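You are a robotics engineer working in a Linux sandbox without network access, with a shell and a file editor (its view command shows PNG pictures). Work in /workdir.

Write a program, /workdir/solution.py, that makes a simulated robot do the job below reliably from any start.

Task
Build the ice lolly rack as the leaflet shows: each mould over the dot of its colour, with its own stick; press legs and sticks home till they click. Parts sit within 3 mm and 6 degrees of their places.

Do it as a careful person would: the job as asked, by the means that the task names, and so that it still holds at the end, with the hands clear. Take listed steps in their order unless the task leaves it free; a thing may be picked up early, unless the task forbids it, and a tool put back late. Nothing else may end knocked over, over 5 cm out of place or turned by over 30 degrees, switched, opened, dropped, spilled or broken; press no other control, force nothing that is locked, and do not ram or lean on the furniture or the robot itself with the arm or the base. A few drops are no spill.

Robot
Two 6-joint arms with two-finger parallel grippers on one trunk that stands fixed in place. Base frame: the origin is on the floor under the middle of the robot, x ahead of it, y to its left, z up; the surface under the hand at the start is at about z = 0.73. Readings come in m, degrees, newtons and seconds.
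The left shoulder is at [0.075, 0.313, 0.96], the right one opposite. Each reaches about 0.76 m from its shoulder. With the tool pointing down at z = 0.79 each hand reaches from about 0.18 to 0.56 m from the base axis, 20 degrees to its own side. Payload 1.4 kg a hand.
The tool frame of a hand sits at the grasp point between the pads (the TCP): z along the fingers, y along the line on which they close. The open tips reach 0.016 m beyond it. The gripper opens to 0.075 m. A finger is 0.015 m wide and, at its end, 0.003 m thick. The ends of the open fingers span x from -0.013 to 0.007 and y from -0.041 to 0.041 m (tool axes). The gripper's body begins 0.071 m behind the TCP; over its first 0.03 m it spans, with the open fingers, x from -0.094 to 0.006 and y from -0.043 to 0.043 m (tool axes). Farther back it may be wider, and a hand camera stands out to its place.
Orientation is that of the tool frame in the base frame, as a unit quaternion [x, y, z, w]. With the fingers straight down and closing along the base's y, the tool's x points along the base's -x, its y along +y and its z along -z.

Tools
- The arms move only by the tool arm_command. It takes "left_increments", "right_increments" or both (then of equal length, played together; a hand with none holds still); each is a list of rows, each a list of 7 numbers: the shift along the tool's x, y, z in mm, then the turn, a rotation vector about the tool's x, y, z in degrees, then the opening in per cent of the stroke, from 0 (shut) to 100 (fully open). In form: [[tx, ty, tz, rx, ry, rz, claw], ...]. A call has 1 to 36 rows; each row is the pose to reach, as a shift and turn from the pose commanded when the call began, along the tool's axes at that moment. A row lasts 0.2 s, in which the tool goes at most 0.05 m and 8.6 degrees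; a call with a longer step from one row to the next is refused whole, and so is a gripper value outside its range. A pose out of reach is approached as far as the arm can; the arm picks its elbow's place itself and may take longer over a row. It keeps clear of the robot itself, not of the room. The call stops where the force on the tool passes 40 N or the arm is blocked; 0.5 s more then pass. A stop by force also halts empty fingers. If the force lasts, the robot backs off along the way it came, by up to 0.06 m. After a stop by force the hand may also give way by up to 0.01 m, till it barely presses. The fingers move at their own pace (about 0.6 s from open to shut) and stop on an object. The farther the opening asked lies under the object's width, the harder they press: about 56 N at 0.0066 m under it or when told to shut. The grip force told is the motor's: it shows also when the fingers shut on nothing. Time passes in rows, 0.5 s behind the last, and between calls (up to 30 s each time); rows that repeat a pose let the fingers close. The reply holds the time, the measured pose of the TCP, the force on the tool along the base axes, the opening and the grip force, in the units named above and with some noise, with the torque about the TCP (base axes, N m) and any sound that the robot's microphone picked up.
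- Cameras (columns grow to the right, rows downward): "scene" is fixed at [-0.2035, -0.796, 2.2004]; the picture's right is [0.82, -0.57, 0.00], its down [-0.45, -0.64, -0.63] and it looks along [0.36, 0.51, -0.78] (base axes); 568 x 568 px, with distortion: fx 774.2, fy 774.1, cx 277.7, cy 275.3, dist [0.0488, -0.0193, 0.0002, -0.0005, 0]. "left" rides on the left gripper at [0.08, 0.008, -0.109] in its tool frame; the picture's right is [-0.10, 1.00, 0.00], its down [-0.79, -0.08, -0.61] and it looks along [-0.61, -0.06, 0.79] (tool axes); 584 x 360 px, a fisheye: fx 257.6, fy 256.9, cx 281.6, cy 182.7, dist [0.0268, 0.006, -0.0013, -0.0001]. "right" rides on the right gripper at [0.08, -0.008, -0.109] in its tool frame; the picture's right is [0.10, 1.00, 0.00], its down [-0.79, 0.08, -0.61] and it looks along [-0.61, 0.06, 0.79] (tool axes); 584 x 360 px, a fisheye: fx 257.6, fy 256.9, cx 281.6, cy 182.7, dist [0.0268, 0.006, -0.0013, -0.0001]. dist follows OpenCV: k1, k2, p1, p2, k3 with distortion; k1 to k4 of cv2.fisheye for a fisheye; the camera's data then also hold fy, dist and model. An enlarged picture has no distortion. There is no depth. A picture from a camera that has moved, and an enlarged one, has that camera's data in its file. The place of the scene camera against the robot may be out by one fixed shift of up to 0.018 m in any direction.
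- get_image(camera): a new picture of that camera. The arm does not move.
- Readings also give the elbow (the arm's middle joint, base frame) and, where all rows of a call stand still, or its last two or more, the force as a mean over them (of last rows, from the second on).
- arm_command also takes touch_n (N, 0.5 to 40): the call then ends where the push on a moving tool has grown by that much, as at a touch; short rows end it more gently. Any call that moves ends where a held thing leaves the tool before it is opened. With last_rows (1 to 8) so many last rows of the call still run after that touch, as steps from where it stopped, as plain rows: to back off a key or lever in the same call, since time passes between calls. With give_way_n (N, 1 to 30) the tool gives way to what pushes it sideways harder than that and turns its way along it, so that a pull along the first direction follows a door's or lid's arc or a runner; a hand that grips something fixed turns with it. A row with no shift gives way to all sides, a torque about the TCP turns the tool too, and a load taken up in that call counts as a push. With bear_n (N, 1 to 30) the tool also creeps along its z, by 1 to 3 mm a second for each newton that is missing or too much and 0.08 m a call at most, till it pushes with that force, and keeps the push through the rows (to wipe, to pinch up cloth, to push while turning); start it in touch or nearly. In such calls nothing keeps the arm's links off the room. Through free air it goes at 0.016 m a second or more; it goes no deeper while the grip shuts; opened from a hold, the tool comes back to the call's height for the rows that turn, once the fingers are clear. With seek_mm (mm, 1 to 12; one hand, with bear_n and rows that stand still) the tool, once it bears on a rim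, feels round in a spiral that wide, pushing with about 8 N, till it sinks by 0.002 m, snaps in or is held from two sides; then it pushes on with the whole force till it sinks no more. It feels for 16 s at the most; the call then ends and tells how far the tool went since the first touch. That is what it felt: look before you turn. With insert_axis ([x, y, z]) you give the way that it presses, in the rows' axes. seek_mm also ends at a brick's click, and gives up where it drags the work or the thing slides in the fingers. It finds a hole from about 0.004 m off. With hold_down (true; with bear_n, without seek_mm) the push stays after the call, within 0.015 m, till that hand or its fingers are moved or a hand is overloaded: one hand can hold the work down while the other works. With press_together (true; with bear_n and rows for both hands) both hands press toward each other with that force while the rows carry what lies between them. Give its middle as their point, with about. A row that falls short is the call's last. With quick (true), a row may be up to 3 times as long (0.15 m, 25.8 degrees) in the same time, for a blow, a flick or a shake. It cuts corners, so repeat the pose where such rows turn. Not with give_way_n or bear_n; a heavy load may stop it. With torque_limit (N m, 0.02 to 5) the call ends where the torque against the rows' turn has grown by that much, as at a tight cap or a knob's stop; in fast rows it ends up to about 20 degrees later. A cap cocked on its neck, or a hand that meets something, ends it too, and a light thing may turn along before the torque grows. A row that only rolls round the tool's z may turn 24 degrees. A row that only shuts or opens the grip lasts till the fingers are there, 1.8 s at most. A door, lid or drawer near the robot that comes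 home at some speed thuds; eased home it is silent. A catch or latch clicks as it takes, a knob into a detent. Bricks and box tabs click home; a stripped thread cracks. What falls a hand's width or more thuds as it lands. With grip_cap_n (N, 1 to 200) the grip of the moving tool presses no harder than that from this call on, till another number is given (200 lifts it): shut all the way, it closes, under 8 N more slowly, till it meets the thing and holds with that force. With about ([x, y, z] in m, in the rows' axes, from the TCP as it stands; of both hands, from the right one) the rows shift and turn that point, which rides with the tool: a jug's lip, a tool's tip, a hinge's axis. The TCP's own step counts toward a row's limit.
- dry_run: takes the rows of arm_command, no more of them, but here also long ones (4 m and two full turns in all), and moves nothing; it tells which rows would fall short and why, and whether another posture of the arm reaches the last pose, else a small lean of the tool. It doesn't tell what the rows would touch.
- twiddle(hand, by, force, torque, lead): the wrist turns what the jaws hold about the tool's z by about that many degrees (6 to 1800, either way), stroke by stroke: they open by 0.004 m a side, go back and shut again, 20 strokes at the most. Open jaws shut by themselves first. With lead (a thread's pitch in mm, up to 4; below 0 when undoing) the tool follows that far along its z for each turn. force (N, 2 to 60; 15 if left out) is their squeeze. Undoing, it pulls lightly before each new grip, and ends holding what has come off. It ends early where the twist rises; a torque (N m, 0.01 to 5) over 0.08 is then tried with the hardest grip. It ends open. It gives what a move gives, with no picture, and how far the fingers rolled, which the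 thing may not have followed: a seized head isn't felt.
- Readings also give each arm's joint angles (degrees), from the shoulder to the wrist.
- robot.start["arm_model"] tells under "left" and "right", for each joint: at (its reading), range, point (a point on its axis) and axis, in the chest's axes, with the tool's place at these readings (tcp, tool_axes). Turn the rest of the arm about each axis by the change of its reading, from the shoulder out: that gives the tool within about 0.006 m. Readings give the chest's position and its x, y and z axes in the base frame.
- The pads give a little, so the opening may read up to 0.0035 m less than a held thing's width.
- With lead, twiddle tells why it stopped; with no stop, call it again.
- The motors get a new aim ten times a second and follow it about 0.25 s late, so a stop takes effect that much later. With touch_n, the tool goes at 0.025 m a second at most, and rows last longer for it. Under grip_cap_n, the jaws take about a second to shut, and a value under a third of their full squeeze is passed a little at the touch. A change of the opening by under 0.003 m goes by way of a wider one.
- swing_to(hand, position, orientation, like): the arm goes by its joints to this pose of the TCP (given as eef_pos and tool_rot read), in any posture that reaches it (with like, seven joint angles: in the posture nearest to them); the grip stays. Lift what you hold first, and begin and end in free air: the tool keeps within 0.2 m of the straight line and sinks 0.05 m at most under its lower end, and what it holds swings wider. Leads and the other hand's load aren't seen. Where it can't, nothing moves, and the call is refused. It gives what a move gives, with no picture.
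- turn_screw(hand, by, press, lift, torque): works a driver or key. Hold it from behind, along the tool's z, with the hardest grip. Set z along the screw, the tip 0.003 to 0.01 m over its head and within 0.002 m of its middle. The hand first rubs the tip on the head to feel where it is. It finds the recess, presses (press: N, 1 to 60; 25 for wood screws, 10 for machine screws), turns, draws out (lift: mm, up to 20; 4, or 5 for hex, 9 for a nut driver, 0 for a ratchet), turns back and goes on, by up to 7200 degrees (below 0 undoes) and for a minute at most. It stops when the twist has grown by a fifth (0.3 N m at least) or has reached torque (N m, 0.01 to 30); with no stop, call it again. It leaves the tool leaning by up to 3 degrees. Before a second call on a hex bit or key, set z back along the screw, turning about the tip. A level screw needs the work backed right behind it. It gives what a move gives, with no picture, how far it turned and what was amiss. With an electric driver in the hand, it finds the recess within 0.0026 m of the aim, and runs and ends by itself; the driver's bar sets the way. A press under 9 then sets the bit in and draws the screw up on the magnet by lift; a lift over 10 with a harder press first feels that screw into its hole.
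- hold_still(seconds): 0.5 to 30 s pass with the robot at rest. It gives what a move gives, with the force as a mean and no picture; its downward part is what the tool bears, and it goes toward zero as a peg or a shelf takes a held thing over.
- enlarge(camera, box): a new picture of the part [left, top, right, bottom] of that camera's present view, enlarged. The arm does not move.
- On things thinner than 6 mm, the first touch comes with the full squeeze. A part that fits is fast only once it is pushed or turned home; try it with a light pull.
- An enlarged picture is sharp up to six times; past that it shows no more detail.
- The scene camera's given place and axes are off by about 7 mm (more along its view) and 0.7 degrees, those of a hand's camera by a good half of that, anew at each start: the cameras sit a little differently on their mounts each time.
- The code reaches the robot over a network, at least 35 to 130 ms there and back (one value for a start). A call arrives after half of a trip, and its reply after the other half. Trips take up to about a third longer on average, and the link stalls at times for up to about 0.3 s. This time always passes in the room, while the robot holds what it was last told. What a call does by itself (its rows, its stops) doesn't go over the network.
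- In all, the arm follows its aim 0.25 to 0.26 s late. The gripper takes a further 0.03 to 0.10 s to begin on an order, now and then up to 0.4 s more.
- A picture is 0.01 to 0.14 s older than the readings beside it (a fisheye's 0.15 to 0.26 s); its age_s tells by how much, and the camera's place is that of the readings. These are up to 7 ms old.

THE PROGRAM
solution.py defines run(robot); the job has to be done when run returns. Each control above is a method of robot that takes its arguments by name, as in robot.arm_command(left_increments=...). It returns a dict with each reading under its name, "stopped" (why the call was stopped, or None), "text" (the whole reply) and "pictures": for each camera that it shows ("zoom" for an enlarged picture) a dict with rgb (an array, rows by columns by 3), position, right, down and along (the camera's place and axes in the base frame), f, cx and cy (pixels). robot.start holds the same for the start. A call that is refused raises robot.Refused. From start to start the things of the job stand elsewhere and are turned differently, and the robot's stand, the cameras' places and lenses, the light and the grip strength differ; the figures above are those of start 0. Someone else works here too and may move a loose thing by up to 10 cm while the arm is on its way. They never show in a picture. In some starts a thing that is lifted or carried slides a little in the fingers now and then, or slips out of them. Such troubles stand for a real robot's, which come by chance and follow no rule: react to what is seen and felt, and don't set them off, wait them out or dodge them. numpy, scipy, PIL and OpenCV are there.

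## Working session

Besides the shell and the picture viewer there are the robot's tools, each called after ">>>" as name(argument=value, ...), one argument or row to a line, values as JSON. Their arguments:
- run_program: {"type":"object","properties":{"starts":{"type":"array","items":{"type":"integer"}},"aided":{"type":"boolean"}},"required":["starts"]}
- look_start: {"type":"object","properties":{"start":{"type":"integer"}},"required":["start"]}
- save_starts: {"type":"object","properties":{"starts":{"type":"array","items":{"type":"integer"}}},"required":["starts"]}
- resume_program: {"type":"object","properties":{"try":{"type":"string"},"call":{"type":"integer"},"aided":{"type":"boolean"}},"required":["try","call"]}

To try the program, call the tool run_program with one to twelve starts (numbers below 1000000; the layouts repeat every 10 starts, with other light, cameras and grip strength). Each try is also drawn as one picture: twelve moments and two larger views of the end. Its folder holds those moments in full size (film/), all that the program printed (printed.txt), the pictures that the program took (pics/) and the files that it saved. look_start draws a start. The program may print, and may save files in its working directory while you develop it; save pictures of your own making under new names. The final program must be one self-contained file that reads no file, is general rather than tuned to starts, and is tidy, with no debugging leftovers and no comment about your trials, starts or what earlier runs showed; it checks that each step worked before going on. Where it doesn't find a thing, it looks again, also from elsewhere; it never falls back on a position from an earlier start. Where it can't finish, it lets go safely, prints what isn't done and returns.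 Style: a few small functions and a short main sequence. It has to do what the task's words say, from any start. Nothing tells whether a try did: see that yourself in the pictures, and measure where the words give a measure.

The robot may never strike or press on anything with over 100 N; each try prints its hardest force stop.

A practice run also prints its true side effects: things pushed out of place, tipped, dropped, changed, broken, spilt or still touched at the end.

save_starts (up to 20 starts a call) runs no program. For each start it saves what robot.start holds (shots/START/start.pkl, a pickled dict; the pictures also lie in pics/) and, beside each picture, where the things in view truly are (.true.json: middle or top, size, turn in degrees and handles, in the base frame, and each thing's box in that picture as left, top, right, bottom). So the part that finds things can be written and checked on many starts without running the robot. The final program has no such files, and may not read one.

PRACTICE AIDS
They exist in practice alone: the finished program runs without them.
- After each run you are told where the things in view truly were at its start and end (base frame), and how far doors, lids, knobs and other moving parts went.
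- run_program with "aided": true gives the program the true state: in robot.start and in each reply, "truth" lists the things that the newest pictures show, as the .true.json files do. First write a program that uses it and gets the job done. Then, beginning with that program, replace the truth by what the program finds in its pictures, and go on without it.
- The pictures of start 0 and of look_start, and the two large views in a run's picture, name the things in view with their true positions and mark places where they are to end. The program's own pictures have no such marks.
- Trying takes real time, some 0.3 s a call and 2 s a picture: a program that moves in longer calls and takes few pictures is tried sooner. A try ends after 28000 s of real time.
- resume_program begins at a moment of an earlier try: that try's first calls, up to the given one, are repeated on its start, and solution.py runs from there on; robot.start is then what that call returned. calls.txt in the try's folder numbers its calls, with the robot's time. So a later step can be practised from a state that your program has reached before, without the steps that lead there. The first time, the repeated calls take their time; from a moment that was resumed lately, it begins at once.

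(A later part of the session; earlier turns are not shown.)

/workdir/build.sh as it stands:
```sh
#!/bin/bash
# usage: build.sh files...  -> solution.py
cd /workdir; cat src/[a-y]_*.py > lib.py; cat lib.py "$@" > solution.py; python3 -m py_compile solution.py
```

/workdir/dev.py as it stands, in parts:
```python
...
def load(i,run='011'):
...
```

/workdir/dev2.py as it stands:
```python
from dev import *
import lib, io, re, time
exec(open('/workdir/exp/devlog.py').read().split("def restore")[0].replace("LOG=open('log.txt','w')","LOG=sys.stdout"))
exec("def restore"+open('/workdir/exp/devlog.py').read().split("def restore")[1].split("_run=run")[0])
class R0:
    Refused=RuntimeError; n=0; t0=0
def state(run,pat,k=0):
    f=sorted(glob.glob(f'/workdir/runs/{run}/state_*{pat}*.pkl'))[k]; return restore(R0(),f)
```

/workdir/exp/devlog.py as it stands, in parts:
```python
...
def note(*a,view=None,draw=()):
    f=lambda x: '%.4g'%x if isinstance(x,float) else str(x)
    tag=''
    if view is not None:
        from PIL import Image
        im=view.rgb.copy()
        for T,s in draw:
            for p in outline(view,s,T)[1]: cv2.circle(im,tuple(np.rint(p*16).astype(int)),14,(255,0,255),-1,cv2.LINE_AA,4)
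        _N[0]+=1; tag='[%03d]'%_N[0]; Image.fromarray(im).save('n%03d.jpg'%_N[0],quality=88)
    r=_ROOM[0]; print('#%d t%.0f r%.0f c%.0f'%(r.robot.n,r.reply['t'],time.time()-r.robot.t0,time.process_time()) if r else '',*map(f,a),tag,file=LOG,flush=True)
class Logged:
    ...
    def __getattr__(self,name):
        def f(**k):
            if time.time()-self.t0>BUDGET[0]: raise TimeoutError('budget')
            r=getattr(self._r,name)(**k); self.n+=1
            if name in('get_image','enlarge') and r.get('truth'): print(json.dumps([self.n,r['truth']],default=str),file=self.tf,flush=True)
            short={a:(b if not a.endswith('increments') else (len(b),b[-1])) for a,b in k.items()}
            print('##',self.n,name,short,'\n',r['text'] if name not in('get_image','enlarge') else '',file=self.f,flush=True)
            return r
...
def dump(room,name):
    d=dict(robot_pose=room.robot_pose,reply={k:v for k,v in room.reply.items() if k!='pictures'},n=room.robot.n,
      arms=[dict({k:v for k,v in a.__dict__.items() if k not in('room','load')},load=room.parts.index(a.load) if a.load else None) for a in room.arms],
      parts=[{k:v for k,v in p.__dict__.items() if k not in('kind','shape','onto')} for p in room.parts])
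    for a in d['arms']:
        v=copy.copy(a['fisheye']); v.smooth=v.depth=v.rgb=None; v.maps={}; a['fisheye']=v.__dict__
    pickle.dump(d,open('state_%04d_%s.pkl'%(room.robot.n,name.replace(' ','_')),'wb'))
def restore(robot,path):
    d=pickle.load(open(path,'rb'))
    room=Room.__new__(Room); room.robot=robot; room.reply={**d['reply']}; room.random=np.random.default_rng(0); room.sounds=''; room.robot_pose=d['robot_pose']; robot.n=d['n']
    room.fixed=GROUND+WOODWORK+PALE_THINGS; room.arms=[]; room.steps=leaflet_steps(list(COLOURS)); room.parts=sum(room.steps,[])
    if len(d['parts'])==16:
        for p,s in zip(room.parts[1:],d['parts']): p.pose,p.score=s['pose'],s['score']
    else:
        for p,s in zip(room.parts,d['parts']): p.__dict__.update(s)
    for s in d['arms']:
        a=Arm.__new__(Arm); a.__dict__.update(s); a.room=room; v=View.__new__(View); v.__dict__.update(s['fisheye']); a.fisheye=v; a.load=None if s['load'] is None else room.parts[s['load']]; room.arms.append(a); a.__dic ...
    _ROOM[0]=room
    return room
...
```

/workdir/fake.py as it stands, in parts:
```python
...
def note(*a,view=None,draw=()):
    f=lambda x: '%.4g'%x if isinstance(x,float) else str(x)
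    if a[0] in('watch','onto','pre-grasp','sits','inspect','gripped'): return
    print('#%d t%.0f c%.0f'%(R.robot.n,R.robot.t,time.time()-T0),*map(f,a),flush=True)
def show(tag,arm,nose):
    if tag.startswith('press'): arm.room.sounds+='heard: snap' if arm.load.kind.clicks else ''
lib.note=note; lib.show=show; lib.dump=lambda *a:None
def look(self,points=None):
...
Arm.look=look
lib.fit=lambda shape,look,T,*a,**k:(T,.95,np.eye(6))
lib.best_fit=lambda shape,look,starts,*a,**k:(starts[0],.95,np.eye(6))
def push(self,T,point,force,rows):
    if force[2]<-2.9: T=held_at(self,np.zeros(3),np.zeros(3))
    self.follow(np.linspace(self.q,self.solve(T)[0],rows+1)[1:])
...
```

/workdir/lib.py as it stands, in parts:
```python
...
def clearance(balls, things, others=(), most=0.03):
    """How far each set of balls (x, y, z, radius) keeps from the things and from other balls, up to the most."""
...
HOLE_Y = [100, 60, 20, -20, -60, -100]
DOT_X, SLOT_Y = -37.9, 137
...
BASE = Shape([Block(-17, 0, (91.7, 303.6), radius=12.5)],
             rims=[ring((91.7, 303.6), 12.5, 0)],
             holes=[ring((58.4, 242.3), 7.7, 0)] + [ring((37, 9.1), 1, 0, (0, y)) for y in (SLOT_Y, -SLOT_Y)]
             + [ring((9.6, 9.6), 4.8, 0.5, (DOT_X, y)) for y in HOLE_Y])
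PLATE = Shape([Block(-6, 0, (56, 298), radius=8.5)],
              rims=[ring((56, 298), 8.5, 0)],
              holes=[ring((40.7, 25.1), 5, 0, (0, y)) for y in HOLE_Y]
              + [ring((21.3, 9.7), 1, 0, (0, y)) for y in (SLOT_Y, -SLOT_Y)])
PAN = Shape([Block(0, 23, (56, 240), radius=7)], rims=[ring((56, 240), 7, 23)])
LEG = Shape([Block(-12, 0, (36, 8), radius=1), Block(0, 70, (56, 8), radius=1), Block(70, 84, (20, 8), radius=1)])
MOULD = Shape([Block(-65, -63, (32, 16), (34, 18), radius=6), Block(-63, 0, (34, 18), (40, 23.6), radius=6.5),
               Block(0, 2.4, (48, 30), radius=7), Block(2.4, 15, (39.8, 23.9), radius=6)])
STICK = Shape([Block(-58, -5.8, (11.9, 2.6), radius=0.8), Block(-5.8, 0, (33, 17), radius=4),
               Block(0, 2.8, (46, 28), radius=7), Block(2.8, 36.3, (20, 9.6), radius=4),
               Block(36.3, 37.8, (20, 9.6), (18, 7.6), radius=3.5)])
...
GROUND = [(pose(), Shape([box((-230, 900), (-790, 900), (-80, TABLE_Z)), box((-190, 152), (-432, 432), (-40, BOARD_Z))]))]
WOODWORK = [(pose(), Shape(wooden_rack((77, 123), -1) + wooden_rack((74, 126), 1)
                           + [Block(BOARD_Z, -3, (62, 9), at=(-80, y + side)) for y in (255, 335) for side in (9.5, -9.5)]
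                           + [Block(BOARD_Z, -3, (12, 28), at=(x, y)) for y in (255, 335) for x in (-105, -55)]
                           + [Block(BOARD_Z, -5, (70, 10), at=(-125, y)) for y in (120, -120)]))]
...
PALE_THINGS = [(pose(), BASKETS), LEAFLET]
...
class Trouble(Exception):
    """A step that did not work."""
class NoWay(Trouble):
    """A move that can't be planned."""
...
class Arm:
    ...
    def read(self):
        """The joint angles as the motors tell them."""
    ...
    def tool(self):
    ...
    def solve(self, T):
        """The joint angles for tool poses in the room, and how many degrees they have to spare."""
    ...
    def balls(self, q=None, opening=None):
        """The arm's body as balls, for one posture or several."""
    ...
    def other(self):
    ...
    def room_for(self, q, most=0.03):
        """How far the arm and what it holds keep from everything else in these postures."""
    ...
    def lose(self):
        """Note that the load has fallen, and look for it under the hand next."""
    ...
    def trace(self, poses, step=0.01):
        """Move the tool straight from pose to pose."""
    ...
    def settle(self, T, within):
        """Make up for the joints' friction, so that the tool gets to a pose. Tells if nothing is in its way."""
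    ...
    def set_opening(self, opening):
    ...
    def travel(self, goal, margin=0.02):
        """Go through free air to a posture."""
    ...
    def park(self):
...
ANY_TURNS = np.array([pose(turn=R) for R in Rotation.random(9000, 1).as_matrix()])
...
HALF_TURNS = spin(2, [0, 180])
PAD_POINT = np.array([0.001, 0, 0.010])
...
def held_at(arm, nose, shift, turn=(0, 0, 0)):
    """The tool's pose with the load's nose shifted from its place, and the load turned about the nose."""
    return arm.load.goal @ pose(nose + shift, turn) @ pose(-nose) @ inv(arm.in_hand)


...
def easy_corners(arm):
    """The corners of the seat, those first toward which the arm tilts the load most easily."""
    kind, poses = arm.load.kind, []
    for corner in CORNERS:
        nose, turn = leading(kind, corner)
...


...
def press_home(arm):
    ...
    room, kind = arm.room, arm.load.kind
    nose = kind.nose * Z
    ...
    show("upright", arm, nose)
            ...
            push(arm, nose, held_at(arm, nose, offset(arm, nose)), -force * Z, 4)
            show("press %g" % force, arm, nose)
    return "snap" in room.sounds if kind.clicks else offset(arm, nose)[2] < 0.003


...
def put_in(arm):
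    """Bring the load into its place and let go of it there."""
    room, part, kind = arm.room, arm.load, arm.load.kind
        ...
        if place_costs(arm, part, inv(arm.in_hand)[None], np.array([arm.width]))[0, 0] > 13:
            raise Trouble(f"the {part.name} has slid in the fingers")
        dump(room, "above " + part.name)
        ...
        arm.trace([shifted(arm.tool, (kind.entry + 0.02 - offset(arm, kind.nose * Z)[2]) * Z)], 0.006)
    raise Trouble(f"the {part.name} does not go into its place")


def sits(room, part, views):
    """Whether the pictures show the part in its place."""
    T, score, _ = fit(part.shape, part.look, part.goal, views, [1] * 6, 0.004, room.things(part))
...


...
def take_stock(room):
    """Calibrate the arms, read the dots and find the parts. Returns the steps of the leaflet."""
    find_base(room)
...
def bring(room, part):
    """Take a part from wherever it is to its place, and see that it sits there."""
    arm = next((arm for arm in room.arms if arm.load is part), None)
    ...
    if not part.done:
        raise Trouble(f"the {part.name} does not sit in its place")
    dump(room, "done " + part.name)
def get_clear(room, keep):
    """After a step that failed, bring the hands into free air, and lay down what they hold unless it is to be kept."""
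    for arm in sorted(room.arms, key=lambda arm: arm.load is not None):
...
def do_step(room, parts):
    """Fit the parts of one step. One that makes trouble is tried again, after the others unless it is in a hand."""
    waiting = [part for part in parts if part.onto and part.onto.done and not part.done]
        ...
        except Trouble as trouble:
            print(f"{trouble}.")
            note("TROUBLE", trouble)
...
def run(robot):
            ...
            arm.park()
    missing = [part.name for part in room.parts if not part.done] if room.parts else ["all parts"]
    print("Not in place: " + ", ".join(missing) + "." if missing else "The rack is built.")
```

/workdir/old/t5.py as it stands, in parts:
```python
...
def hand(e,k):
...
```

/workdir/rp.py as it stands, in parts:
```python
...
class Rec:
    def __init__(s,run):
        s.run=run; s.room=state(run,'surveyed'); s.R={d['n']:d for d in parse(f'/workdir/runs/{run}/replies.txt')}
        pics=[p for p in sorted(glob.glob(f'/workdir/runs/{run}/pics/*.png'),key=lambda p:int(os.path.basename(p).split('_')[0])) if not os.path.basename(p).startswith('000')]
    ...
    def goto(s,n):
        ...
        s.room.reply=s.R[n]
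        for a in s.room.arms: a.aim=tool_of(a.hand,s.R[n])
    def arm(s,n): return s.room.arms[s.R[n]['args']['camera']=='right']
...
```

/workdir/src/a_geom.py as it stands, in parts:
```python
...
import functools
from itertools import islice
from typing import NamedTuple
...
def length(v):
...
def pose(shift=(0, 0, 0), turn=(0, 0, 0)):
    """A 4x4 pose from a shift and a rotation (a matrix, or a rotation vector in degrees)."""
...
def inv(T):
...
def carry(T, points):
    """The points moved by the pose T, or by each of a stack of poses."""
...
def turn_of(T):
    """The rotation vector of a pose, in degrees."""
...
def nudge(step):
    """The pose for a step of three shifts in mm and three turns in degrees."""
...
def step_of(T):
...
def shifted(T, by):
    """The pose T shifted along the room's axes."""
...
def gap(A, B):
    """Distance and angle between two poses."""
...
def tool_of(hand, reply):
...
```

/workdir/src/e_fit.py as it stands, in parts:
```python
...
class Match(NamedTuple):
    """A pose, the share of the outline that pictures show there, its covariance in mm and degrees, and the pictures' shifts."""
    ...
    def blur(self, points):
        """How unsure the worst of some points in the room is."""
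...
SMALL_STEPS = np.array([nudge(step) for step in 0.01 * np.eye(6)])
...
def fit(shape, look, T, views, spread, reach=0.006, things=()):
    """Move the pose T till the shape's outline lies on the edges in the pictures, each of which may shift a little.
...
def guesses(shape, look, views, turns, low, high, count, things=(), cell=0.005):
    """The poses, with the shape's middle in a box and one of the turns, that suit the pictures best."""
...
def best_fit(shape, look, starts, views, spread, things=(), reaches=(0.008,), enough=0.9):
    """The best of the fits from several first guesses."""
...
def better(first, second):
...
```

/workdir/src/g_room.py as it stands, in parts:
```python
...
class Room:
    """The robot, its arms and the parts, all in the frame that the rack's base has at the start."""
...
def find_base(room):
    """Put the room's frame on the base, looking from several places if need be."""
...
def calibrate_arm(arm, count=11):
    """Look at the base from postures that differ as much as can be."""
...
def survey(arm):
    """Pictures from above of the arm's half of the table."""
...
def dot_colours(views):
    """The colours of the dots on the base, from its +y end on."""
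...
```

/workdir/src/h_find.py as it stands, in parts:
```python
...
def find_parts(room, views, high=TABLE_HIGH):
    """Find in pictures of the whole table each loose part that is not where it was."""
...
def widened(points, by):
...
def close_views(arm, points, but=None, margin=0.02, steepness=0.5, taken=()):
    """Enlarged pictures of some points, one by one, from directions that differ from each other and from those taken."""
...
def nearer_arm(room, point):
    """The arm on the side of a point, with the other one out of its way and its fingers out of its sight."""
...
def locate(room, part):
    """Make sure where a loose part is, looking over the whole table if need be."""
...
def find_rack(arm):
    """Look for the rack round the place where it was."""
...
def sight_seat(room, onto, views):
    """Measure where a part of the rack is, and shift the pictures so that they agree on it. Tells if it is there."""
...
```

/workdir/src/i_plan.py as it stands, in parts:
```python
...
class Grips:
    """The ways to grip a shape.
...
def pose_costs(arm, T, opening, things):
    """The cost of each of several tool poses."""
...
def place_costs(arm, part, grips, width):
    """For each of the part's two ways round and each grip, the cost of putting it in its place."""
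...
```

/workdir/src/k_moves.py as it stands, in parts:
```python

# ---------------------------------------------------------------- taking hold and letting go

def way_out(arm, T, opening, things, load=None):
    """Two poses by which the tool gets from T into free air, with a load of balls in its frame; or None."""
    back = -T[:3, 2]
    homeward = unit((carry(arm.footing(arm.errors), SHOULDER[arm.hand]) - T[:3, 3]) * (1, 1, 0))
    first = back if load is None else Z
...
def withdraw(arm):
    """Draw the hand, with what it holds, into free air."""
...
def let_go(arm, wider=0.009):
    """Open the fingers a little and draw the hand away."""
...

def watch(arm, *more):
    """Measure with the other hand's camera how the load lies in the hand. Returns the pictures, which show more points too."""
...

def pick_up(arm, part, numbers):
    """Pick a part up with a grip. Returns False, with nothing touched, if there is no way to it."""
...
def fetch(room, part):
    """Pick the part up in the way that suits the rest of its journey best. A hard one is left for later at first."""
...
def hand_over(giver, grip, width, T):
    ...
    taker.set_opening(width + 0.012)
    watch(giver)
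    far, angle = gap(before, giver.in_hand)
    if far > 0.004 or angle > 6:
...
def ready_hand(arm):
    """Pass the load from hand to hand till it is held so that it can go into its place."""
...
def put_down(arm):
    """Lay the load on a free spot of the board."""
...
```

```bash
cd /workdir && cat > src/j_parts.py <<'E'


# ---------------------------------------------------------------- the kinds of parts

class Kind:
    """A shape, the ways to grip it, and how it goes into its place (lengths given in mm).

    entry is how far it goes down in all, and snug how much of that is a close fit. nose is the height in the shape
    at which that fit begins, and span how far it reaches along y. The part is set down a little aside of its place
    and with a tilt (degrees about x and y); taps are the shifts with which that is tried, one after the other.
    """

    def __init__(self, name, shape, look, entry=0, snug=0, nose=0, span=0, aside=(0, 0), tilt=(0, 0), taps=((0, 0),), clicks=False):
        self.name, self.shape, self.look, self.tilt, self.clicks = name, shape, look, np.array(tilt), clicks
        self.entry, self.snug, self.nose, self.span = entry / 1000, snug / 1000, nose / 1000 * Z, span / 1000
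        self.aside, self.taps = np.array(aside) / 1000, np.insert(np.array(taps) / 1000, 2, 0, axis=1)

    @functools.cached_property
    def grips(self):
        return Grips(self.shape, np.random.default_rng(0))


class Part:
    """A part, its seat in the base's frame, and the part that it goes onto."""

    def __init__(self, kind, onto=None, y=0, z=0, colour=None):
        self.kind, self.shape, self.look = kind, kind.shape, colour or kind.look
        self.name = f"{colour} {kind.name}" if colour else kind.name
        self.onto, self.seat = onto, pose((0, y / 1000, z / 1000))
        self.pose, self.score, self.done, self.clicked, self.failures = None, 0.0, False, False, 0

    @property
    def goal(self):
        return self.onto.goal @ inv(self.onto.seat) @ self.seat if self.onto else self.pose

    @property
    def surroundings(self):
        """Points of the part that this one goes onto, near its place."""
        own, under = self.shape.points(self.goal), self.onto.shape.points(self.onto.pose)
        return under[(cdist(under[:, :2], own[:, :2]).min(1) < 0.03) & (under[:, 2] > under[:, 2].max() - 0.02)]


def leaflet_steps(colours):
    """The parts for each step of the leaflet, given the colours of the dots."""
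    base = Part(Kind("base", BASE, "white"))
    base.pose, base.score, base.done = pose(), 1.0, True
    pan = Kind("pan", PAN, "grey", 11, 11, 0, 115, (3.5, 3.5), (1, 5))
    leg = Kind("leg", LEG, "grey", 10, 10, -12, 0, (3.5, 3), (8, 5), clicks=True)
    plate = Part(Kind("plate", PLATE, "white", 14, 14, -6, SLOT_Y, (4, 0), (0, -6.5), ((0, 0), (0, 1.2), (0, -1.2))), base, 0, 78)
    mould = Kind("mould", MOULD, None, 65)
    stick = Kind("stick", STICK, None, 58, 5.8, -5.8, taps=((0, 0), (0, 1.6), (0, -1.6), (1.8, 0), (-1.8, 0)), clicks=True)
    moulds = [Part(mould, plate, y, 78.5, colour) for y, colour in zip(HOLE_Y, colours)]
    sticks = [Part(stick, onto, y, 93.5, onto.look) for y, onto in zip(HOLE_Y, moulds)]
    return [[base], [Part(pan, base, 0, -11)], [Part(leg, base, y, 2) for y in (SLOT_Y, -SLOT_Y)], [plate], moulds, sticks]
E
python3 - <<'E'
s=open('/workdir/src/k_moves.py').read()
a=s.index('def watch('); b=s.index('def pick_up(')
new='''def held_match(arm, views):
    """The best match for the load, which may have slid or turned between the pads."""
    part, pad, things = arm.load, pose(PAD_POINT), arm.room.things(arm.load)
    moves = step_of(inv(arm.in_hand) @ pad @ SMALL_STEPS @ inv(pad) @ arm.in_hand) / 0.01 * SLIDE[:, None]
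    slid = [arm.tool @ pad @ nudge((x, 0, z, 0, turn, 0)) @ inv(pad) @ arm.in_hand
            for turn in (0, 10, -10, 25, -25, 45, -45, 70, -70) for x, z in ((0, 0), (0, 8), (8, 0), (-8, 0))]
    match = best_fit(part.shape, part.look, slid, views, moves.T @ moves, things, (0.006,), 0.72)
    if match.score < 0.55 and len(views) > 2 and not part.shape.rim:
        middle = carry(part.pose, part.shape.middle)
        starts = guesses(part.shape, part.look, views, ANY_TURNS[:3000], middle - 0.04, middle + 0.04, 8)
        match = better(match, best_fit(part.shape, part.look, starts, views, [8] * 6, things))
    return match


def watch(arm, sharp, *more):
    """Measure how the load lies in the hand, to so many metres. Returns the pictures, which show more points too."""
    part, views = arm.load, []
    points = np.vstack([part.shape.points(arm.tool @ arm.in_hand), *more])
    own = arm.look(widened(points, 0.015))
    for view in chain([own], islice(close_views(arm.other, points, part, 0.04, 0.15, [own]), 4)):
        views.append(view)
        match = held_match(arm, views)
        note("watch", match.score, 1e3 * match.blur(part.shape.points(match.pose)), step_of(inv(arm.tool) @ match.pose @ inv(arm.in_hand)), arm.width, view=view, draw=[(match.pose, part.shape)])
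        if match.score > 0.72 and match.blur(part.shape.points(match.pose)) < sharp:
            break
    if match.score < 0.45:
        if arm.width < 0.001:
            arm.lose()
        raise Trouble(f"the {part.name} is not seen well in the hand")
    arm.in_hand = inv(arm.tool) @ match.pose
    return views


def grasp(arm, part, grip, width, way_in, square):
    """Go to a part, see just where it is, and shut the fingers on it. square is the grip without its skew."""
    planned = part.pose
    arm.travel(arm.solve(way_in[1])[0])
    view = arm.look(part.shape.points(planned, 0.014))
    T, score, *_ = best_fit(part.shape, part.look, [planned], [view], [1.5] * 6, arm.room.things(part), (0.005, 0.008), 0.7)
    note("pre-grasp", score, step_of(inv(planned) @ T), view=view, draw=[(T, part.shape)])
    if score < 0.4:
        raise Trouble(f"the {part.name} is no longer where it was")
    arm.trace([T @ inv(planned) @ way_in[0], T @ grip], 0.007)
    there = arm.settle(T @ grip, 0.0012)
    miss, opening = step_of(inv(arm.tool) @ T @ grip), arm.opening
    if there:
        arm.set_opening(0)
    note("gripped", miss, arm.width, width)
    if not there or abs(arm.width - width) > 0.005:
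        arm.set_opening(opening)
        arm.trace(T @ inv(planned) @ way_in, 0.007)
        raise Trouble(f"the fingers have missed the {part.name}")
    arm.load, arm.in_hand = part, nudge(miss * (1, 0, 1, 0, 1, 0)) @ inv(square)
    return T @ inv(planned)


'''
s=s[:a]+new+s[b:]
s=s.replace('''taking hold and letting go

''','''taking hold and letting go

SLIDE = np.array([4, 1.2, 4, 4, 8, 4])


''')
s=s.replace("    watch(giver)\n","    watch(giver, 0.0016)\n")
open('/workdir/src/k_moves.py','w').write(s)
s=open('/workdir/src/a_geom.py').read().replace('import islice','import chain, islice'); open('/workdir/src/a_geom.py','w').write(s)
E
cat > src/l_place.py <<'E'


# ---------------------------------------------------------------- putting a part in its place

CORNERS = np.array([(1, 1), (-1, -1), (1, -1), (-1, 1)])
FINGERTIP = np.array([0.002, 0, 0.016])
LEVEL = X + Y


def held_at(arm, shift, turn=(0, 0, 0)):
    """The tool's pose with the load's nose shifted from its place, and the load turned about the nose."""
    nose = arm.load.kind.nose
    return arm.load.goal @ pose(nose + shift, turn) @ pose(-nose) @ inv(arm.in_hand)


def offset(arm, y=0.0):
    """How far the load's nose, or a point beside it, is from its place."""
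    point = arm.load.kind.nose + y * Y
    return carry(inv(arm.load.goal) @ arm.tool @ arm.in_hand, point) - point


def height(arm):
    """How far the higher end of the load is above its place."""
    return max(offset(arm, side * arm.load.kind.span)[2] for side in (1, -1))


def push(arm, T, force, rows):
    arm.push(T, carry(arm.in_hand, arm.load.kind.nose), arm.load.goal[:3, :3] @ force, rows)


def raised(arm, level):
    """The tool's pose with the load lifted straight up till its nose is at least that far above its place."""
    return shifted(arm.tool, max(level - offset(arm)[2], 0) * Z)


def leaning(kind, corner):
    """The shift and the turn with which a part starts toward a corner of its seat."""
    return np.r_[-kind.aside * corner, 0], np.r_[kind.tilt * corner[::-1] * (-1, 1), 0]


def easy_corners(arm):
    """The corners of the seat, those first toward which the arm tilts the load most easily."""
    kind, poses = arm.load.kind, []
    for corner in CORNERS:
        aside, turn = leaning(kind, corner)
        poses += [held_at(arm, aside + level * Z, turn) for level in (kind.snug, kind.entry + 0.008)]
    return CORNERS[np.argsort(pose_costs(arm, np.array(poses), arm.width, arm.room.things(arm.load)).reshape(4, 2).sum(1))]


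def line_up(arm):
    """Hold the load over its place and measure both. Tells if the load is about where it was thought to be."""
    room, part, before = arm.room, arm.load, arm.in_hand
    q, spare = arm.solve(held_at(arm, (part.kind.entry + 0.022) * Z))
    if clearance(arm.balls(q)[None], [], arm.other.balls(), 0.04)[0] < 0.035:
        arm.other.park()
    arm.travel(q)
    views = watch(arm, 0.0012, part.surroundings)
    if not sight_seat(room, part.onto, views):
        find_rack(arm.other)
        raise Trouble(f"the {part.onto.name} is no longer where it was")
    arm.in_hand = inv(arm.tool) @ held_match(arm, views).pose
    note("in hand", step_of(arm.in_hand @ inv(before)))
    if place_costs(arm, part, inv(arm.in_hand)[None], np.array([arm.width]))[0, 0] > 13:
        raise Trouble(f"the {part.name} has slid in the fingers")
    return length(part.shape.points(arm.in_hand) - part.shape.points(before)).max() < 0.015


def lower_in(arm):
    """Let the load's thin end, if it has one, down into its seat. Tells if nothing was in the way."""
    kind = arm.load.kind
    if kind.entry > kind.snug:
        above = held_at(arm, (kind.entry + 0.007) * Z)
        arm.trace([raised(arm, kind.entry + 0.007), above], 0.006)
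        arm.settle(above, 0.001)
        arm.trace([held_at(arm, (kind.entry - 0.01) * Z)], 0.004)
        show("entered", arm)
        if height(arm) > kind.entry - 0.005:
            return False
        arm.trace([held_at(arm, (kind.snug + 0.005 if kind.snug else 0.001) * Z)], 0.007)
        show("lowered", arm)
    return True


def feel_in(arm, corner, tap):
    """Set the tilted load down beside its place, draw it across till it sinks, and right it. Tells if it is in."""
    kind = arm.load.kind
    aside, turn = leaning(kind, corner)
    over = held_at(arm, aside + tap + (kind.snug + 0.005) * Z, turn)
    arm.trace([raised(arm, kind.snug + 0.005), over], 0.006)
    arm.settle(over, 0.0006)
    show("over", arm)
    arm.trace([shifted(over, -0.008 * Z)], 0.0025)
    show("low", arm)
    for share in (1, 0, -0.6, -1.2, -1.8) if aside.any() else ():
        for _ in range(3):
            now, aim, before = offset(arm), share * aside + tap, height(arm)
            push(arm, held_at(arm, aim + (now[2] - 0.0015) * Z, turn), 250 * (aim - now) * LEVEL - 2.2 * Z, 3)
            show("feel %g" % share, arm)
            if not 0.6 * kind.snug < height(arm) < before - 0.001:
                break
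        if height(arm) < 0.6 * kind.snug:
            break
    push(arm, held_at(arm, offset(arm) - 0.0015 * Z), -2.2 * Z, 6 if aside.any() else 3)
    show("upright", arm)
    return height(arm) < 0.6 * kind.snug


def press_home(arm, due):
    """Press the load down, harder and harder till so many clicks have been heard."""
    for force in (3, 5, 8, 12, 17):
        if length(offset(arm) * LEVEL) > 0.003:
            break
        push(arm, held_at(arm, offset(arm) * Z), -force * Z, 4)
        show("press %g" % force, arm)
        if arm.room.clicks >= due and (height(arm) < 0.003 or force > 4):
            break


def put_in(arm):
    """Bring the load into its place and let go of it there."""
    room, part, kind = arm.room, arm.load, arm.load.kind
    costs = place_costs(arm, part, inv(arm.in_hand)[None], np.array([arm.width]))[:, 0]
    arm.in_hand = arm.in_hand @ HALF_TURNS[costs.argmin()]
    for attempt in range(4):
        if not line_up(arm):
            continue
        dump(room, "above " + part.name)
        due, corner = room.clicks + max(room.missing_clicks, 0) + kind.clicks, easy_corners(arm)[attempt % 2]
        if lower_in(arm) and (not kind.snug or any(feel_in(arm, corner, tap) or kind.clicks and room.clicks >= due for tap in kind.taps)):
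            press_home(arm, due)
        part.clicked = kind.clicks and room.clicks >= due
        part.done = part.clicked or height(arm) < 0.0035
        push(arm, arm.tool, -1.0 * Z, 4)
        show("relaxed", arm)
        if part.done:
            return let_go(arm)
        arm.trace([raised(arm, kind.entry + 0.02)], 0.006)
    raise Trouble(f"the {part.name} does not go into its place")


def placed_match(room, part, views):
    """The best match for a part in its place, or on the way into it."""
    starts = [shifted(part.goal, level * Z) for level in (0, 0.006, 0.012)]
    return best_fit(part.shape, part.look, starts, views, [2, 2, 3, 3, 3, 3], room.things(part), (0.005,), 0.72)


def sits(room, part, views):
    """Whether the pictures show the part in its place."""
    sight_seat(room, part.onto, views)
    match = placed_match(room, part, views)
    far, angle = gap(match.pose, part.goal)
    for view in views: note("sits", part.name, match.score, step_of(inv(part.goal) @ match.pose), view=view, draw=[(match.pose, part.shape)])
    return match.score > 0.4 and far < 0.003 and angle < 6


def placed_views(room, part, count):
    """Pictures from close by of a part's place."""
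    points = np.vstack([part.shape.points(part.goal), part.surroundings])
    return list(islice(close_views(nearer_arm(room, part.goal[:3, 3]), points, part), count))


def press_on(room, part):
    """Press on the top of a part in the rack with the fingertips, till no click is missing."""
    top = part.shape.corners[:, 2].max() * Z
    seen = placed_match(room, part, placed_views(room, part, 2))
    spot, goal = carry(seen.pose if seen.score > 0.5 else part.goal, top), carry(part.goal, top)
    poses = shifted(ANY_TURNS[ANY_TURNS[:, 2, 2] < -0.7], spot) @ pose(-FINGERTIP)
    arms = [arm for arm in room.arms if not arm.load]
    costs = np.array([sum(pose_costs(arm, shifted(poses, level * Z), 0.003, room.things()) for level in (0.007, 0.04))
                      + 8 * (1 + poses[:, 2, 2]) for arm in arms])
    if costs.min() > 10:
        raise NoWay(f"no finger reaches the top of the {part.name}")
    which, k = np.unravel_index(costs.argmin(), costs.shape)
    arm, T = arms[which], poses[k]
    arm.other.park()
    arm.set_opening(0.003)
    arm.travel(arm.solve(shifted(T, 0.04 * Z))[0])
    arm.trace([shifted(T, 0.005 * Z)], 0.007)
    arm.settle(shifted(T, 0.005 * Z), 0.0007)
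    arm.trace([shifted(T, -0.002 * Z)], 0.0025)
    for side, down in ((0, 4), (0, 8), (0, 12), (1.5, 6), (-1.5, 6), (0, 17)):
        if room.missing_clicks > 0 and gap(arm.tool, T)[0] < 0.012:
            arm.push(shifted(T, goal - spot), FINGERTIP, side * Y - down * Z, 4)
            note("  press on", part.name, side, down, (carry(arm.tool, FINGERTIP) - goal) * 1e3, room.missing_clicks)
    part.clicked = part.clicked or room.missing_clicks <= 0
    arm.push(arm.tool, FINGERTIP, -0.5 * Z, 3)
    arm.trace([shifted(arm.tool, 0.04 * Z)], 0.008)


def secure(room):
    """Press on the parts that have not clicked, or may have popped out, till no click is missing."""
    for part in sorted((part for part in room.parts if part.done and part.kind.clicks), key=lambda part: part.clicked):
        if room.missing_clicks > 0:
            with contextlib.suppress(NoWay):
                press_on(room, part)
E
cat > src/m_main.py <<'E'


# ---------------------------------------------------------------- the job

def take_stock(room):
    """Calibrate the arms, read the dots and find the parts. Returns the steps of the leaflet."""
    find_base(room)
    views = []
    for arm in room.arms:
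        calibrate_arm(arm)
        views += survey(arm)
    steps = leaflet_steps(dot_colours(views))
    room.fixed, room.parts = GROUND + WOODWORK + PALE_THINGS, sum(steps, [])
    find_parts(room, views)
    note([(part.name, round(float(part.score), 2)) for part in room.parts])
    dump(room, "surveyed")
    return steps


def bring(room, part):
    """Take a part from wherever it is to its place, and see that it sits there."""
    arm, missing = next((arm for arm in room.arms if arm.load is part), None), room.missing_clicks
    if arm is None:
        locate(room, part)
        arm = fetch(room, part)
        dump(room, "held " + part.name)
    put_in(ready_hand(arm))
    points = widened(np.vstack([part.shape.points(part.goal), part.surroundings]), 0.015)
    if room.missing_clicks > missing or not sits(room, part, [arm.look(points) for arm in room.arms]):
        secure(room)
        find_rack(nearer_arm(room, part.goal[:3, 3]))
        part.done = sits(room, part, placed_views(room, part, 3))
    if not part.done:
        raise Trouble(f"the {part.name} does not sit in its place")
    dump(room, "done " + part.name)


def get_clear(room, keep):
    """After a step that failed, bring the hands into free air, and lay down what they hold unless it is to be kept."""
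    for arm in sorted(room.arms, key=lambda arm: arm.load is not None):
        with contextlib.suppress(Trouble):
            if arm.load and (arm.load.done or arm.other.load):
                let_go(arm)
            elif arm.room_for(arm.q[None], 0.02)[0] < 0.012:
                withdraw(arm)
            if arm.load and not keep:
                put_down(arm)


def do_step(room, parts):
    """Fit the parts of one step. One that makes trouble is tried again, after the others unless it is in a hand."""
    waiting = [part for part in parts if part.onto and part.onto.done and not part.done]
    while waiting:
        part = waiting.pop(0)
        note("=====", part.name, part.failures)
        try:
            secure(room) if part.failures else None
            bring(room, part)
        except Trouble as trouble:
            print(f"{trouble}.")
            note("TROUBLE", trouble)
            part.failures += 1
            get_clear(room, keep=part.failures % 3 > 0)
            if part.failures < 9 and not part.done:
                waiting.insert(0 if any(arm.load for arm in room.arms) else len(waiting), part)


def build(room, steps):
    for step in steps:
        do_step(room, step)
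        secure(room)
        if not any(part.done for part in step) or (len(step) < 3 and not all(part.done for part in step)):
            return


def run(robot):
    room = Room(robot)
    try:
        build(room, take_stock(room))
    except Trouble as trouble:
        print(f"{trouble}.")
    get_clear(room, keep=False)
    for arm in room.arms:
        with contextlib.suppress(Trouble):
            arm.park()
    missing = [part.name for part in room.parts if not part.done] if room.parts else ["all parts"]
    print("Not in place: " + ", ".join(missing) + "." if missing else "The rack is built.")
    if room.missing_clicks > 0:
        print(f"{room.missing_clicks} of the legs and sticks did not click home.")
E
python3 - <<'E'
def sub(f,a,b,n=1):
    s=open(f).read(); assert s.count(a)>=1,(f,a); open(f,'w').write(s.replace(a,b) if n==0 else s.replace(a,b,n))
f='/workdir/exp/devlog.py'
sub(f,'''def show(tag,arm,nose):
    r=arm.room.reply
    note('  ',tag,offset(arm,nose)*1e3,turn_of(inv(arm.load.goal)@arm.tool@arm.in_hand),r[arm.hand+'_force'],arm.room.sounds)''','''def show(tag,arm):
    r=arm.room.reply
    note('  ',tag,(offset(arm)*1e3).round(1),'h%.1f'%(height(arm)*1e3),turn_of(inv(arm.load.goal)@arm.tool@arm.in_hand).round(1),r[arm.hand+'_force'],'c%d'%arm.room.clicks)''')
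sub(f,"d=dict(robot_pose=room.robot_pose,","d=dict(robot_pose=room.robot_pose,clicks=room.clicks,")
sub(f,"room.sounds='';","room.clicks=d.get('clicks',0);")
sub(f,"a.__dict__.setdefault('in_hand',None)","a.__dict__.setdefault('in_hand',None); a.__dict__.setdefault('swivel',a.read[0])")
sub(f,"        for T,s in draw:\n","        for T,s in [d for d in draw if d[0] is not None]:\n")
sub(f,"            short={a:","            if 'heard' in r['text']: note('   HEARD',[l for l in r['text'].splitlines() if l.startswith('heard')])\n            short={a:")
f='/workdir/fake.py'
sub(f,"""def show(tag,arm,nose):
    if tag.startswith('press'): arm.room.sounds+='heard: snap' if arm.load.kind.clicks else ''""","""def show(tag,arm):
    if tag=='press 3': arm.room.clicks+=arm.load.kind.clicks*(arm.room.random.random()>MISS)
MISS=float(os.environ.get('MISS',0))""")
sub(f,"    if a[0] in('watch',","    if a[0]=='  press on': R.clicks+=1\n    if a[0] in('in hand','watch',")
sub(f,"lib.fit=lambda shape,look,T,*a,**k:(T,.95,np.eye(6))","lib.fit=lambda shape,look,T,views,*a,**k:Match(T,.95,np.eye(6)*1e-2 if len(views)>1 else np.eye(6)*9)")
sub(f,"lib.best_fit=lambda shape,look,starts,*a,**k:(starts[0],.95,np.eye(6))","lib.guesses=lambda *a,**k:[]")
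sub(f,"    if force[2]<-2.9: T=held_at(self,np.zeros(3),np.zeros(3))","    if force[2]<-2 and self.load: T=held_at(self,np.zeros(3))")
sub('/workdir/rp.py',"a.aim=tool_of(a.hand,s.R[n])","a.aim=tool_of(a.hand,s.R[n]); a.swivel=a.read[0]")
E
./build.sh exp/devlog.py && export OMP_NUM_THREADS=1 && (MISS=0.3 timeout 550 python3 fake.py 0 > v/f0.txt 2>&1 & timeout 550 python3 fake.py 8 > v/f8.txt 2>&1; wait); grep -v "try\|own" v/f0.txt | cut -c1-150 | tail -40;  grep -v "try\|own" v/f8.txt | cut -c1-150 | tail -30
```

```text
LAYOUT 0
#1 t0 c0 ===== pan 0
#41 t63 c5 ===== leg 0
#81 t125 c9 ===== leg 0
#139 t217 c13   press on leg 0 4 [ 0.43 -0.65  0.01] 1
#151 t234 c13 find rack 0.95
#160 t244 c14 ===== plate 0
#198 t301 c16 ===== red mould 0
#232 t353 c19 ===== orange mould 0
#301 t473 c36 ===== yellow mould 0
#371 t591 c53 ===== green mould 0
#419 t667 c62 ===== blue mould 0
#456 t729 c65 ===== purple mould 0
#490 t779 c68 ===== red stick 0
#555 t887 c85   press on red stick 0 4 [-0.1  -0.35 -0.  ] 1
#567 t904 c86 find rack 0.95
#576 t915 c86 ===== orange stick 0
neither hand can get at the orange stick.
#586 t934 c88 TROUBLE neither hand can get at the orange stick
#586 t934 c88 ===== yellow stick 0
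#646 t1035 c93   press on yellow stick 0 4 [0.33 0.67 0.01] 1
#658 t1051 c94 find rack 0.95
#667 t1063 c94 ===== green stick 0
#723 t1146 c103 ===== blue stick 0
#780 t1233 c112 ===== purple stick 0
#838 t1324 c125 ===== orange stick 1
neither hand can get at the orange stick.
#846 t1340 c130 TROUBLE neither hand can get at the orange stick
#846 t1340 c130 ===== orange stick 2
END 0 [] calls 896 pics 164 t 1418 cpu 134
LAYOUT 8
#1 t0 c0 ===== pan 0
#41 t60 c3 ===== leg 0
#80 t119 c6 ===== leg 0
#123 t189 c18 ===== plate 0
#162 t247 c21 ===== red mould 0
#196 t300 c24 ===== orange mould 0
neither hand can get at the orange mould.
#206 t320 c26 TROUBLE neither hand can get at the orange mould
#206 t320 c26 ===== yellow mould 0
#259 t410 c49 ===== green mould 0
#301 t482 c60 ===== blue mould 0
#344 t557 c73 ===== purple mould 0
#394 t639 c83 ===== orange mould 1
#452 t734 c88 ===== red stick 0
#506 t820 c98 ===== orange stick 0
#563 t915 c108 ===== yellow stick 0
#621 t1010 c121 ===== green stick 0
#684 t1110 c130 ===== blue stick 0
#747 t1210 c142 ===== purple stick 0
END 8 [] calls 788 pics 138 t 1275 cpu 144
```

```bash
cd /workdir && ls runs | tail -15 && grep -n "watch\|onto" runs/019_start20/log.txt | head -20 | cut -c1-160; ls runs/019_start20/*.pkl | head -30; cat t34.py | head -40
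```

```text
016_start7
017_start7
018_start7
019_start20
019_start22
019_start23
019_start24
019_start25
019_start26
019_start27
019_start29
020_start1
020_start2
020_start3
020_start4
16:#188 t324 r752 c78 watch 0.7288 [ 4.   -4.63 -3.44  1.63 -0.2  -1.06] 0.0552 [006]
17:#188 t324 r752 c78 watch 0.7288 [ 4.   -4.63 -3.44  1.63 -0.2  -1.06] 0.0552 [007]
18:#188 t324 r752 c78 onto 0.8458 [-1.36  0.39  1.62 -0.02  0.   -0.09] [008]
19:#188 t324 r752 c78 onto 0.8458 [-1.36  0.39  1.62 -0.02  0.   -0.09] [009]
29:#205 t348 r810 c78 watch 0.7057 [ 0.65  0.55 -0.22 -0.27 -1.48 -0.01] 0.0552 [010]
30:#205 t348 r810 c78 watch 0.7057 [ 0.65  0.55 -0.22 -0.27 -1.48 -0.01] 0.0552 [011]
31:#205 t348 r810 c79 onto 0.8844 [ 2.43 -1.2  -1.12 -0.02 -0.01 -0.3 ] [012]
32:#205 t348 r810 c79 onto 0.8844 [ 2.43 -1.2  -1.12 -0.02 -0.01 -0.3 ] [013]
42:#222 t372 r869 c79 watch 0.775 [-1.6   2.66 -0.7   6.87 -1.16 -2.23] 0.0551 [014]
43:#222 t372 r869 c79 watch 0.775 [-1.6   2.66 -0.7   6.87 -1.16 -2.23] 0.0551 [015]
44:#222 t372 r869 c79 onto 0.8888 [-2.19  1.19  0.95 -0.    0.01  0.43] [016]
45:#222 t372 r869 c79 onto 0.8888 [-2.19  1.19  0.95 -0.    0.01  0.43] [017]
63:#263 t448 r1014 c84 watch 0.6746 [-3.87  1.24 -2.86 -0.06  9.63  1.95] 0.0551 [021]
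64:#263 t448 r1014 c84 watch 0.6746 [-3.87  1.24 -2.86 -0.06  9.63  1.95] 0.0551 [022]
65:#263 t448 r1014 c84 onto 0.7267 [ 0.47 -1.89  0.37  0.    0.   -0.21] [023]
66:#263 t448 r1014 c84 onto 0.7267 [ 0.47 -1.89  0.37  0.    0.   -0.21] [024]
76:#281 t478 r1083 c85 watch 0.7261 [-1.34 -4.04 -1.83 -3.11 -2.51  6.44] 0.0551 [025]
77:#281 t478 r1083 c85 watch 0.7261 [-1.34 -4.04 -1.83 -3.11 -2.51  6.44] 0.0551 [026]
78:#281 t478 r1083 c85 onto 0.798 [0.04 1.23 0.53 0.   0.01 0.67] [027]
79:#281 t478 r1083 c85 onto 0.798 [0.04 1.23 0.53 0.   0.01 0.67] [028]
runs/019_start20/state_0145_surveyed.pkl
runs/019_start20/state_0180_held_pan.pkl
runs/019_start20/state_0188_above_pan.pkl
runs/019_start20/state_0205_above_pan.pkl
runs/019_start20/state_0222_above_pan.pkl
runs/019_start20/state_0236_done_pan.pkl
runs/019_start20/state_0254_held_leg.pkl
runs/019_start20/state_0263_above_leg.pkl
runs/019_start20/state_0281_above_leg.pkl
runs/019_start20/state_0298_above_leg.pkl
runs/019_start20/state_0310_done_leg.pkl
runs/019_start20/state_0330_held_leg.pkl
runs/019_start20/state_0340_passed_leg.pkl
runs/019_start20/state_0357_passed_leg.pkl
runs/019_start20/state_0366_above_leg.pkl
runs/019_start20/state_0388_above_leg.pkl
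runs/019_start20/state_0408_above_leg.pkl
runs/019_start20/state_0429_above_leg.pkl
runs/019_start20/state_0449_above_leg.pkl
runs/019_start20/state_0473_above_leg.pkl
from dev import *
def wire(im,v,T,solid,s,col):
    for P in (solid.low,solid.high):
        px=v.pixels(carry(T,P))*s+(s-1)/2; cv2.polylines(im,[np.rint(px).astype(np.int32)],True,col,1,cv2.LINE_AA)
ims=[]
for i in (8,1):
    room=load(i)
    for c in ((.2,.49,.02),(.17,.21,.0)):
        c=np.array(c); V=showing(room.views,c,.7)
        for v in (V[0],V[1],V[min(3,len(V)-1)]):
            im=cv2.resize(v.rgb,None,fx=2,fy=2,interpolation=cv2.INTER_CUBIC)
            for T,sh in PALE_THINGS:
                for so in sh.solids[:2]: wire(im,v,T,so,2,(255,0,255))
            p=(v.pixels(c)*2).astype(int); x0=np.clip(p[0]-250,0,1168-500); y0=np.clip(p[1]-180,0,720-360); ims.append(im[y0:y0+360,x0:x0+500])
save('v/a.jpg',tile(ims,3))
```

```bash
cd /workdir && cat > t37.py <<'E'
from rp import *
lib.note=lambda *a,**k:None
import lib
for run in sys.argv[1:]:
    rec=Rec(run)
    for f in sorted(glob.glob(f'runs/{run}/state_*above*.pkl'))[::2]:
        room=restore(R0(),f); n=room.robot.n; rec.room=room
        arm=[a for a in room.arms if a.load][0]; part=arm.load
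        ns=[k for k in rec.pics if n-8<k<=n][-2:]
        views=[rec.view(k) for k in ns]; rec.goto(n)
        t=time.time(); out=[]
        for V in (views[:1],views):
            m=held_match(arm,V); out+=['%.2f %.2f'%(m.score,1e3*m.blur(part.shape.points(m.pose)))]
        p0=part.onto.pose.copy(); rel0=inv(p0)@m.pose
        starts=[part.onto.pose]; ms=best_fit(part.onto.shape,part.onto.look,starts,views,[4,4,1,.05,.05,.5],room.things(part.onto),(.006,),.6)
        rel0=inv(ms.pose)@m.pose
        ok=sight_seat(room,part.onto,views); m2=held_match(arm,views); rel=inv(part.onto.pose)@m2.pose
        print(run[-2:],n,part.name,out,'onto %.2f'%ms.score,np.ravel(ms.shifts).round(1),'re %.2f'%m2.score,step_of(inv(rel0)@rel).round(1),'%.1fs'%(time.time()-t),flush=True)
E
export OMP_NUM_THREADS=1; (python3 t37.py 019_start20 019_start22 019_start23 019_start24 > v/a.txt 2>&1 & python3 t37.py 019_start25 019_start26 019_start27 019_start29 > v/b.txt 2>&1; wait); cat v/a.txt v/b.txt | cut -c1-170
```

```text
20 188 pan ['0.75 1.94', '0.57 1.43'] onto 0.81 [ 0.6 -2.   0.3  1.4] re 0.59 [ 0.8  0.5 -0.1 -0.  -0.5 -0.1] 1.2s
20 222 pan ['0.85 3.81', '0.74 1.49'] onto 0.89 [-1.6 -2.1  1.6  0.7] re 0.77 [ 1.3  1.  -0.6 -0.  -0.4 -0.1] 0.3s
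20 281 leg ['0.67 2.72', '0.65 2.66'] onto 0.82 [-0.9 -3.9 -0.8 -3.4] re 0.73 [ 0.3  4.7 -2.5 -8.8  0.7  3.2] 1.8s
20 366 leg ['0.55 3.15', '0.53 2.23'] onto 0.86 [-0.6 -1.1 -1.6 -0. ] re 0.53 [ 0.3 -0.3  0.2  0.4 -0.1  0.1] 2.6s
20 408 leg ['0.55 2.95', '0.55 2.43'] onto 0.88 [ 0.1 -1.2 -1.5 -0.6] re 0.55 [ 0.   0.   0.3 -0.  -0.   0. ] 2.5s
20 449 leg ['0.55 3.41', '0.38 3.28'] onto 0.90 [-0.1  3.3  2.  -3.1] re 0.55 [-2.   0.7 -0.3 -7.4  2.5  0.7] 2.4s
22 169 pan ['0.74 2.04', '0.67 0.89'] onto 0.88 [0.8 0.2 0.5 1.3] re 0.68 [ 0.  -0.6 -0.   0.  -0.1 -0.1] 1.3s
22 222 leg ['0.89 1.67', '0.84 0.98'] onto 0.85 [ 0.4  0.5 -0.9  0.5] re 0.84 [ 0.1  0.1 -0.1  0.1 -0.  -0.1] 0.3s
22 303 plate ['0.95 1.43', '0.88 0.64'] onto 0.78 [2.  0.8 0.7 0.1] re 0.88 [-0.1 -0.4  0.1  0.  -0.  -0. ] 0.3s
23 168 pan ['0.57 4.31', '0.48 1.27'] onto 0.84 [ 0.4 -1.8  1.8  1.1] re 0.47 [ 0.3 -1.3  0.1 -0.1 -0.   0. ] 1.6s
23 223 leg ['0.80 3.90', '0.82 1.68'] onto 0.69 [ 1.3 -1.8  0.7 -0.4] re 0.81 [-0.4 -0.2  0.4 -0.4 -0.1  0. ] 0.3s
23 279 leg ['0.59 2.63', '0.55 1.80'] onto 0.75 [-0.3 -1.4 -1.7 -0.6] re 0.55 [-0.1 -0.2  0.3 -0.2  0.1 -0.1] 3.4s
23 333 plate ['0.79 1.37', '0.85 0.71'] onto 0.75 [-1.7  2.6  1.4  0.4] re 0.85 [-0.4 -0.   0.2 -0.1  0.1  0. ] 0.4s
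23 403 blue mould ['0.88 1.32', '0.83 1.18'] onto 0.62 [-1.5  4.8  2.5 -2.3] re 0.85 [ 0.4  0.1 -0.8  0.6 -0.8 -1. ] 0.4s
24 167 pan ['0.66 2.87', '0.63 1.01'] onto 0.89 [-0.2 -2.1  1.8  0.6] re 0.66 [ 1.  -0.7 -0.2 -0.  -0.2 -0.1] 1.8s
24 199 pan ['0.83 2.33', '0.78 0.88'] onto 0.73 [-2.9  1.9 -2.1  0.4] re 0.77 [0.4 0.8 0.4 0.2 0.3 0.2] 0.3s
24 296 leg ['0.87 1.94', '0.74 1.33'] onto 0.89 [ 2.8 -4.2  2.2 -1.9] re 0.72 [ 0.5 -0.4  1.2 -0.1  0.1 -0.3] 0.3s
24 375 plate ['0.84 1.25', '0.84 0.70'] onto 0.80 [-0.5 -1.3  0.7  0.4] re 0.84 [ 0.1 -0.   0.1 -0.1 -0.  -0. ] 0.3s
25 169 pan ['0.82 1.35', '0.65 1.21'] onto 0.81 [-1.   0.9  2.2  0.4] re 0.73 [ 0.1  1.6 -0.1  0.2  0.4 -0.1] 0.7s
25 258 leg ['0.89 2.33', '0.84 0.99'] onto 0.87 [-0.5 -2.7 -1.5 -0.7] re 0.83 [-0.   0.2  0.5 -0.2  0.   0. ] 0.3s
25 353 plate ['0.96 1.55', '0.88 0.79'] onto 0.75 [ 1.2 -1.3  0.  -0.3] re 0.88 [-0.2 -0.2  0.2  0.  -0.  -0. ] 0.3s
25 438 green mould ['0.90 1.51', '0.90 0.98'] onto 0.88 [-0.7 -1.2  2.5  0.7] re 0.89 [-0.2  0.5  0.2  0.2  0.1 -0.1] 0.3s
25 526 orange mould ['0.94 2.35', '0.96 1.02'] onto 0.69 [-0.6 -1.6 -1.2  1.9] re 0.97 [ 0.1 -0.1  0.2  0.1 -0.1  0.4] 0.3s
26 166 pan ['0.64 2.51', '0.64 0.91'] onto 0.85 [ 0.3 -1.2  2.7  1. ] re 0.56 [-0.6  0.4  0.8  0.1 -1.  -0.3] 1.4s
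26 243 leg ['0.46 2.84', '0.42 1.26'] onto 0.70 [-1.   1.1  0.6 -2.6] re 0.43 [-0.2 -0.2  0.1 -0.   0.1 -0. ] 2.7s
27 166 pan ['0.82 1.34', '0.76 1.10'] onto 0.84 [ 0.3 -0.5  0.6 -0.9] re 0.73 [-0.  -0.   0.2  0.  -0.1 -0. ] 0.2s
27 202 pan ['0.87 1.35', '0.66 1.12'] onto 0.82 [ 0.4  0.   0.8 -0. ] re 0.66 [-0.1 -0.2 -0.1  0.  -0.1 -0. ] 1.3s
27 237 pan ['0.86 1.31', '0.73 1.04'] onto 0.83 [ 1.3 -0.3 -1.  -0.4] re 0.73 [-0.2  0.3  0.6  0.  -0.  -0.1] 0.3s
27 329 leg ['0.49 2.66', '0.42 1.16'] onto 0.75 [-0.1  2.  -2.1 -0.6] re 0.46 [-0.   0.6 -0.1  0.4  0.2  0.7] 3.0s
27 362 leg ['0.47 2.99', '0.38 2.00'] onto 0.72 [-0.2  1.2 -1.1 -0.4] re 0.39 [-0.1 -0.3  0.7  0.5 -0.2 -0.1] 3.1s
27 422 plate ['0.97 1.35', '0.91 0.71'] onto 0.76 [ 0.9  0.1  0.2 -0.1] re 0.91 [-0.1 -0.1  0.   0.  -0.  -0. ] 0.3s
27 529 yellow stick ['0.73 7.81', '0.76 0.95'] onto 0.77 [-1.6 -1.3 -0.3  1.7] re 0.76 [-0.   0.   0.1  0.1  0.   0. ] 0.7s
29 161 pan ['0.00 351.56', '0.63 4.94'] onto 0.65 [ 0.   0.  -0.   0.1] re 0.64 [ 0.  -0.   0.   0.  -0.1  0. ] 1.1s
29 195 pan ['0.85 2.35', '0.59 0.97'] onto 0.84 [-1.6 -2.   1.   1.2] re 0.58 [ 1.2  0.2 -1.9 -1.6 -0.7 -0.2] 1.5s
29 247 leg ['0.89 1.60', '0.85 0.92'] onto 0.73 [ 0.  -1.1 -2.4  0.7] re 0.84 [-0.2 -0.2  0.1  0.1 -0.   0.2] 0.3s
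29 326 plate ['0.95 1.15', '0.87 0.74'] onto 0.77 [ 0.1 -0.5  0.6 -0.4] re 0.87 [ 0.1 -0.1  0.2 -0.  -0.   0. ] 0.3s
29 417 red stick ['0.89 1.75', '0.91 0.84'] onto 0.80 [ 0.7 -0.8 -1.   0.5] re 0.90 [-0.   0.   0.1  0.  -0.  -0.2] 0.4s
```

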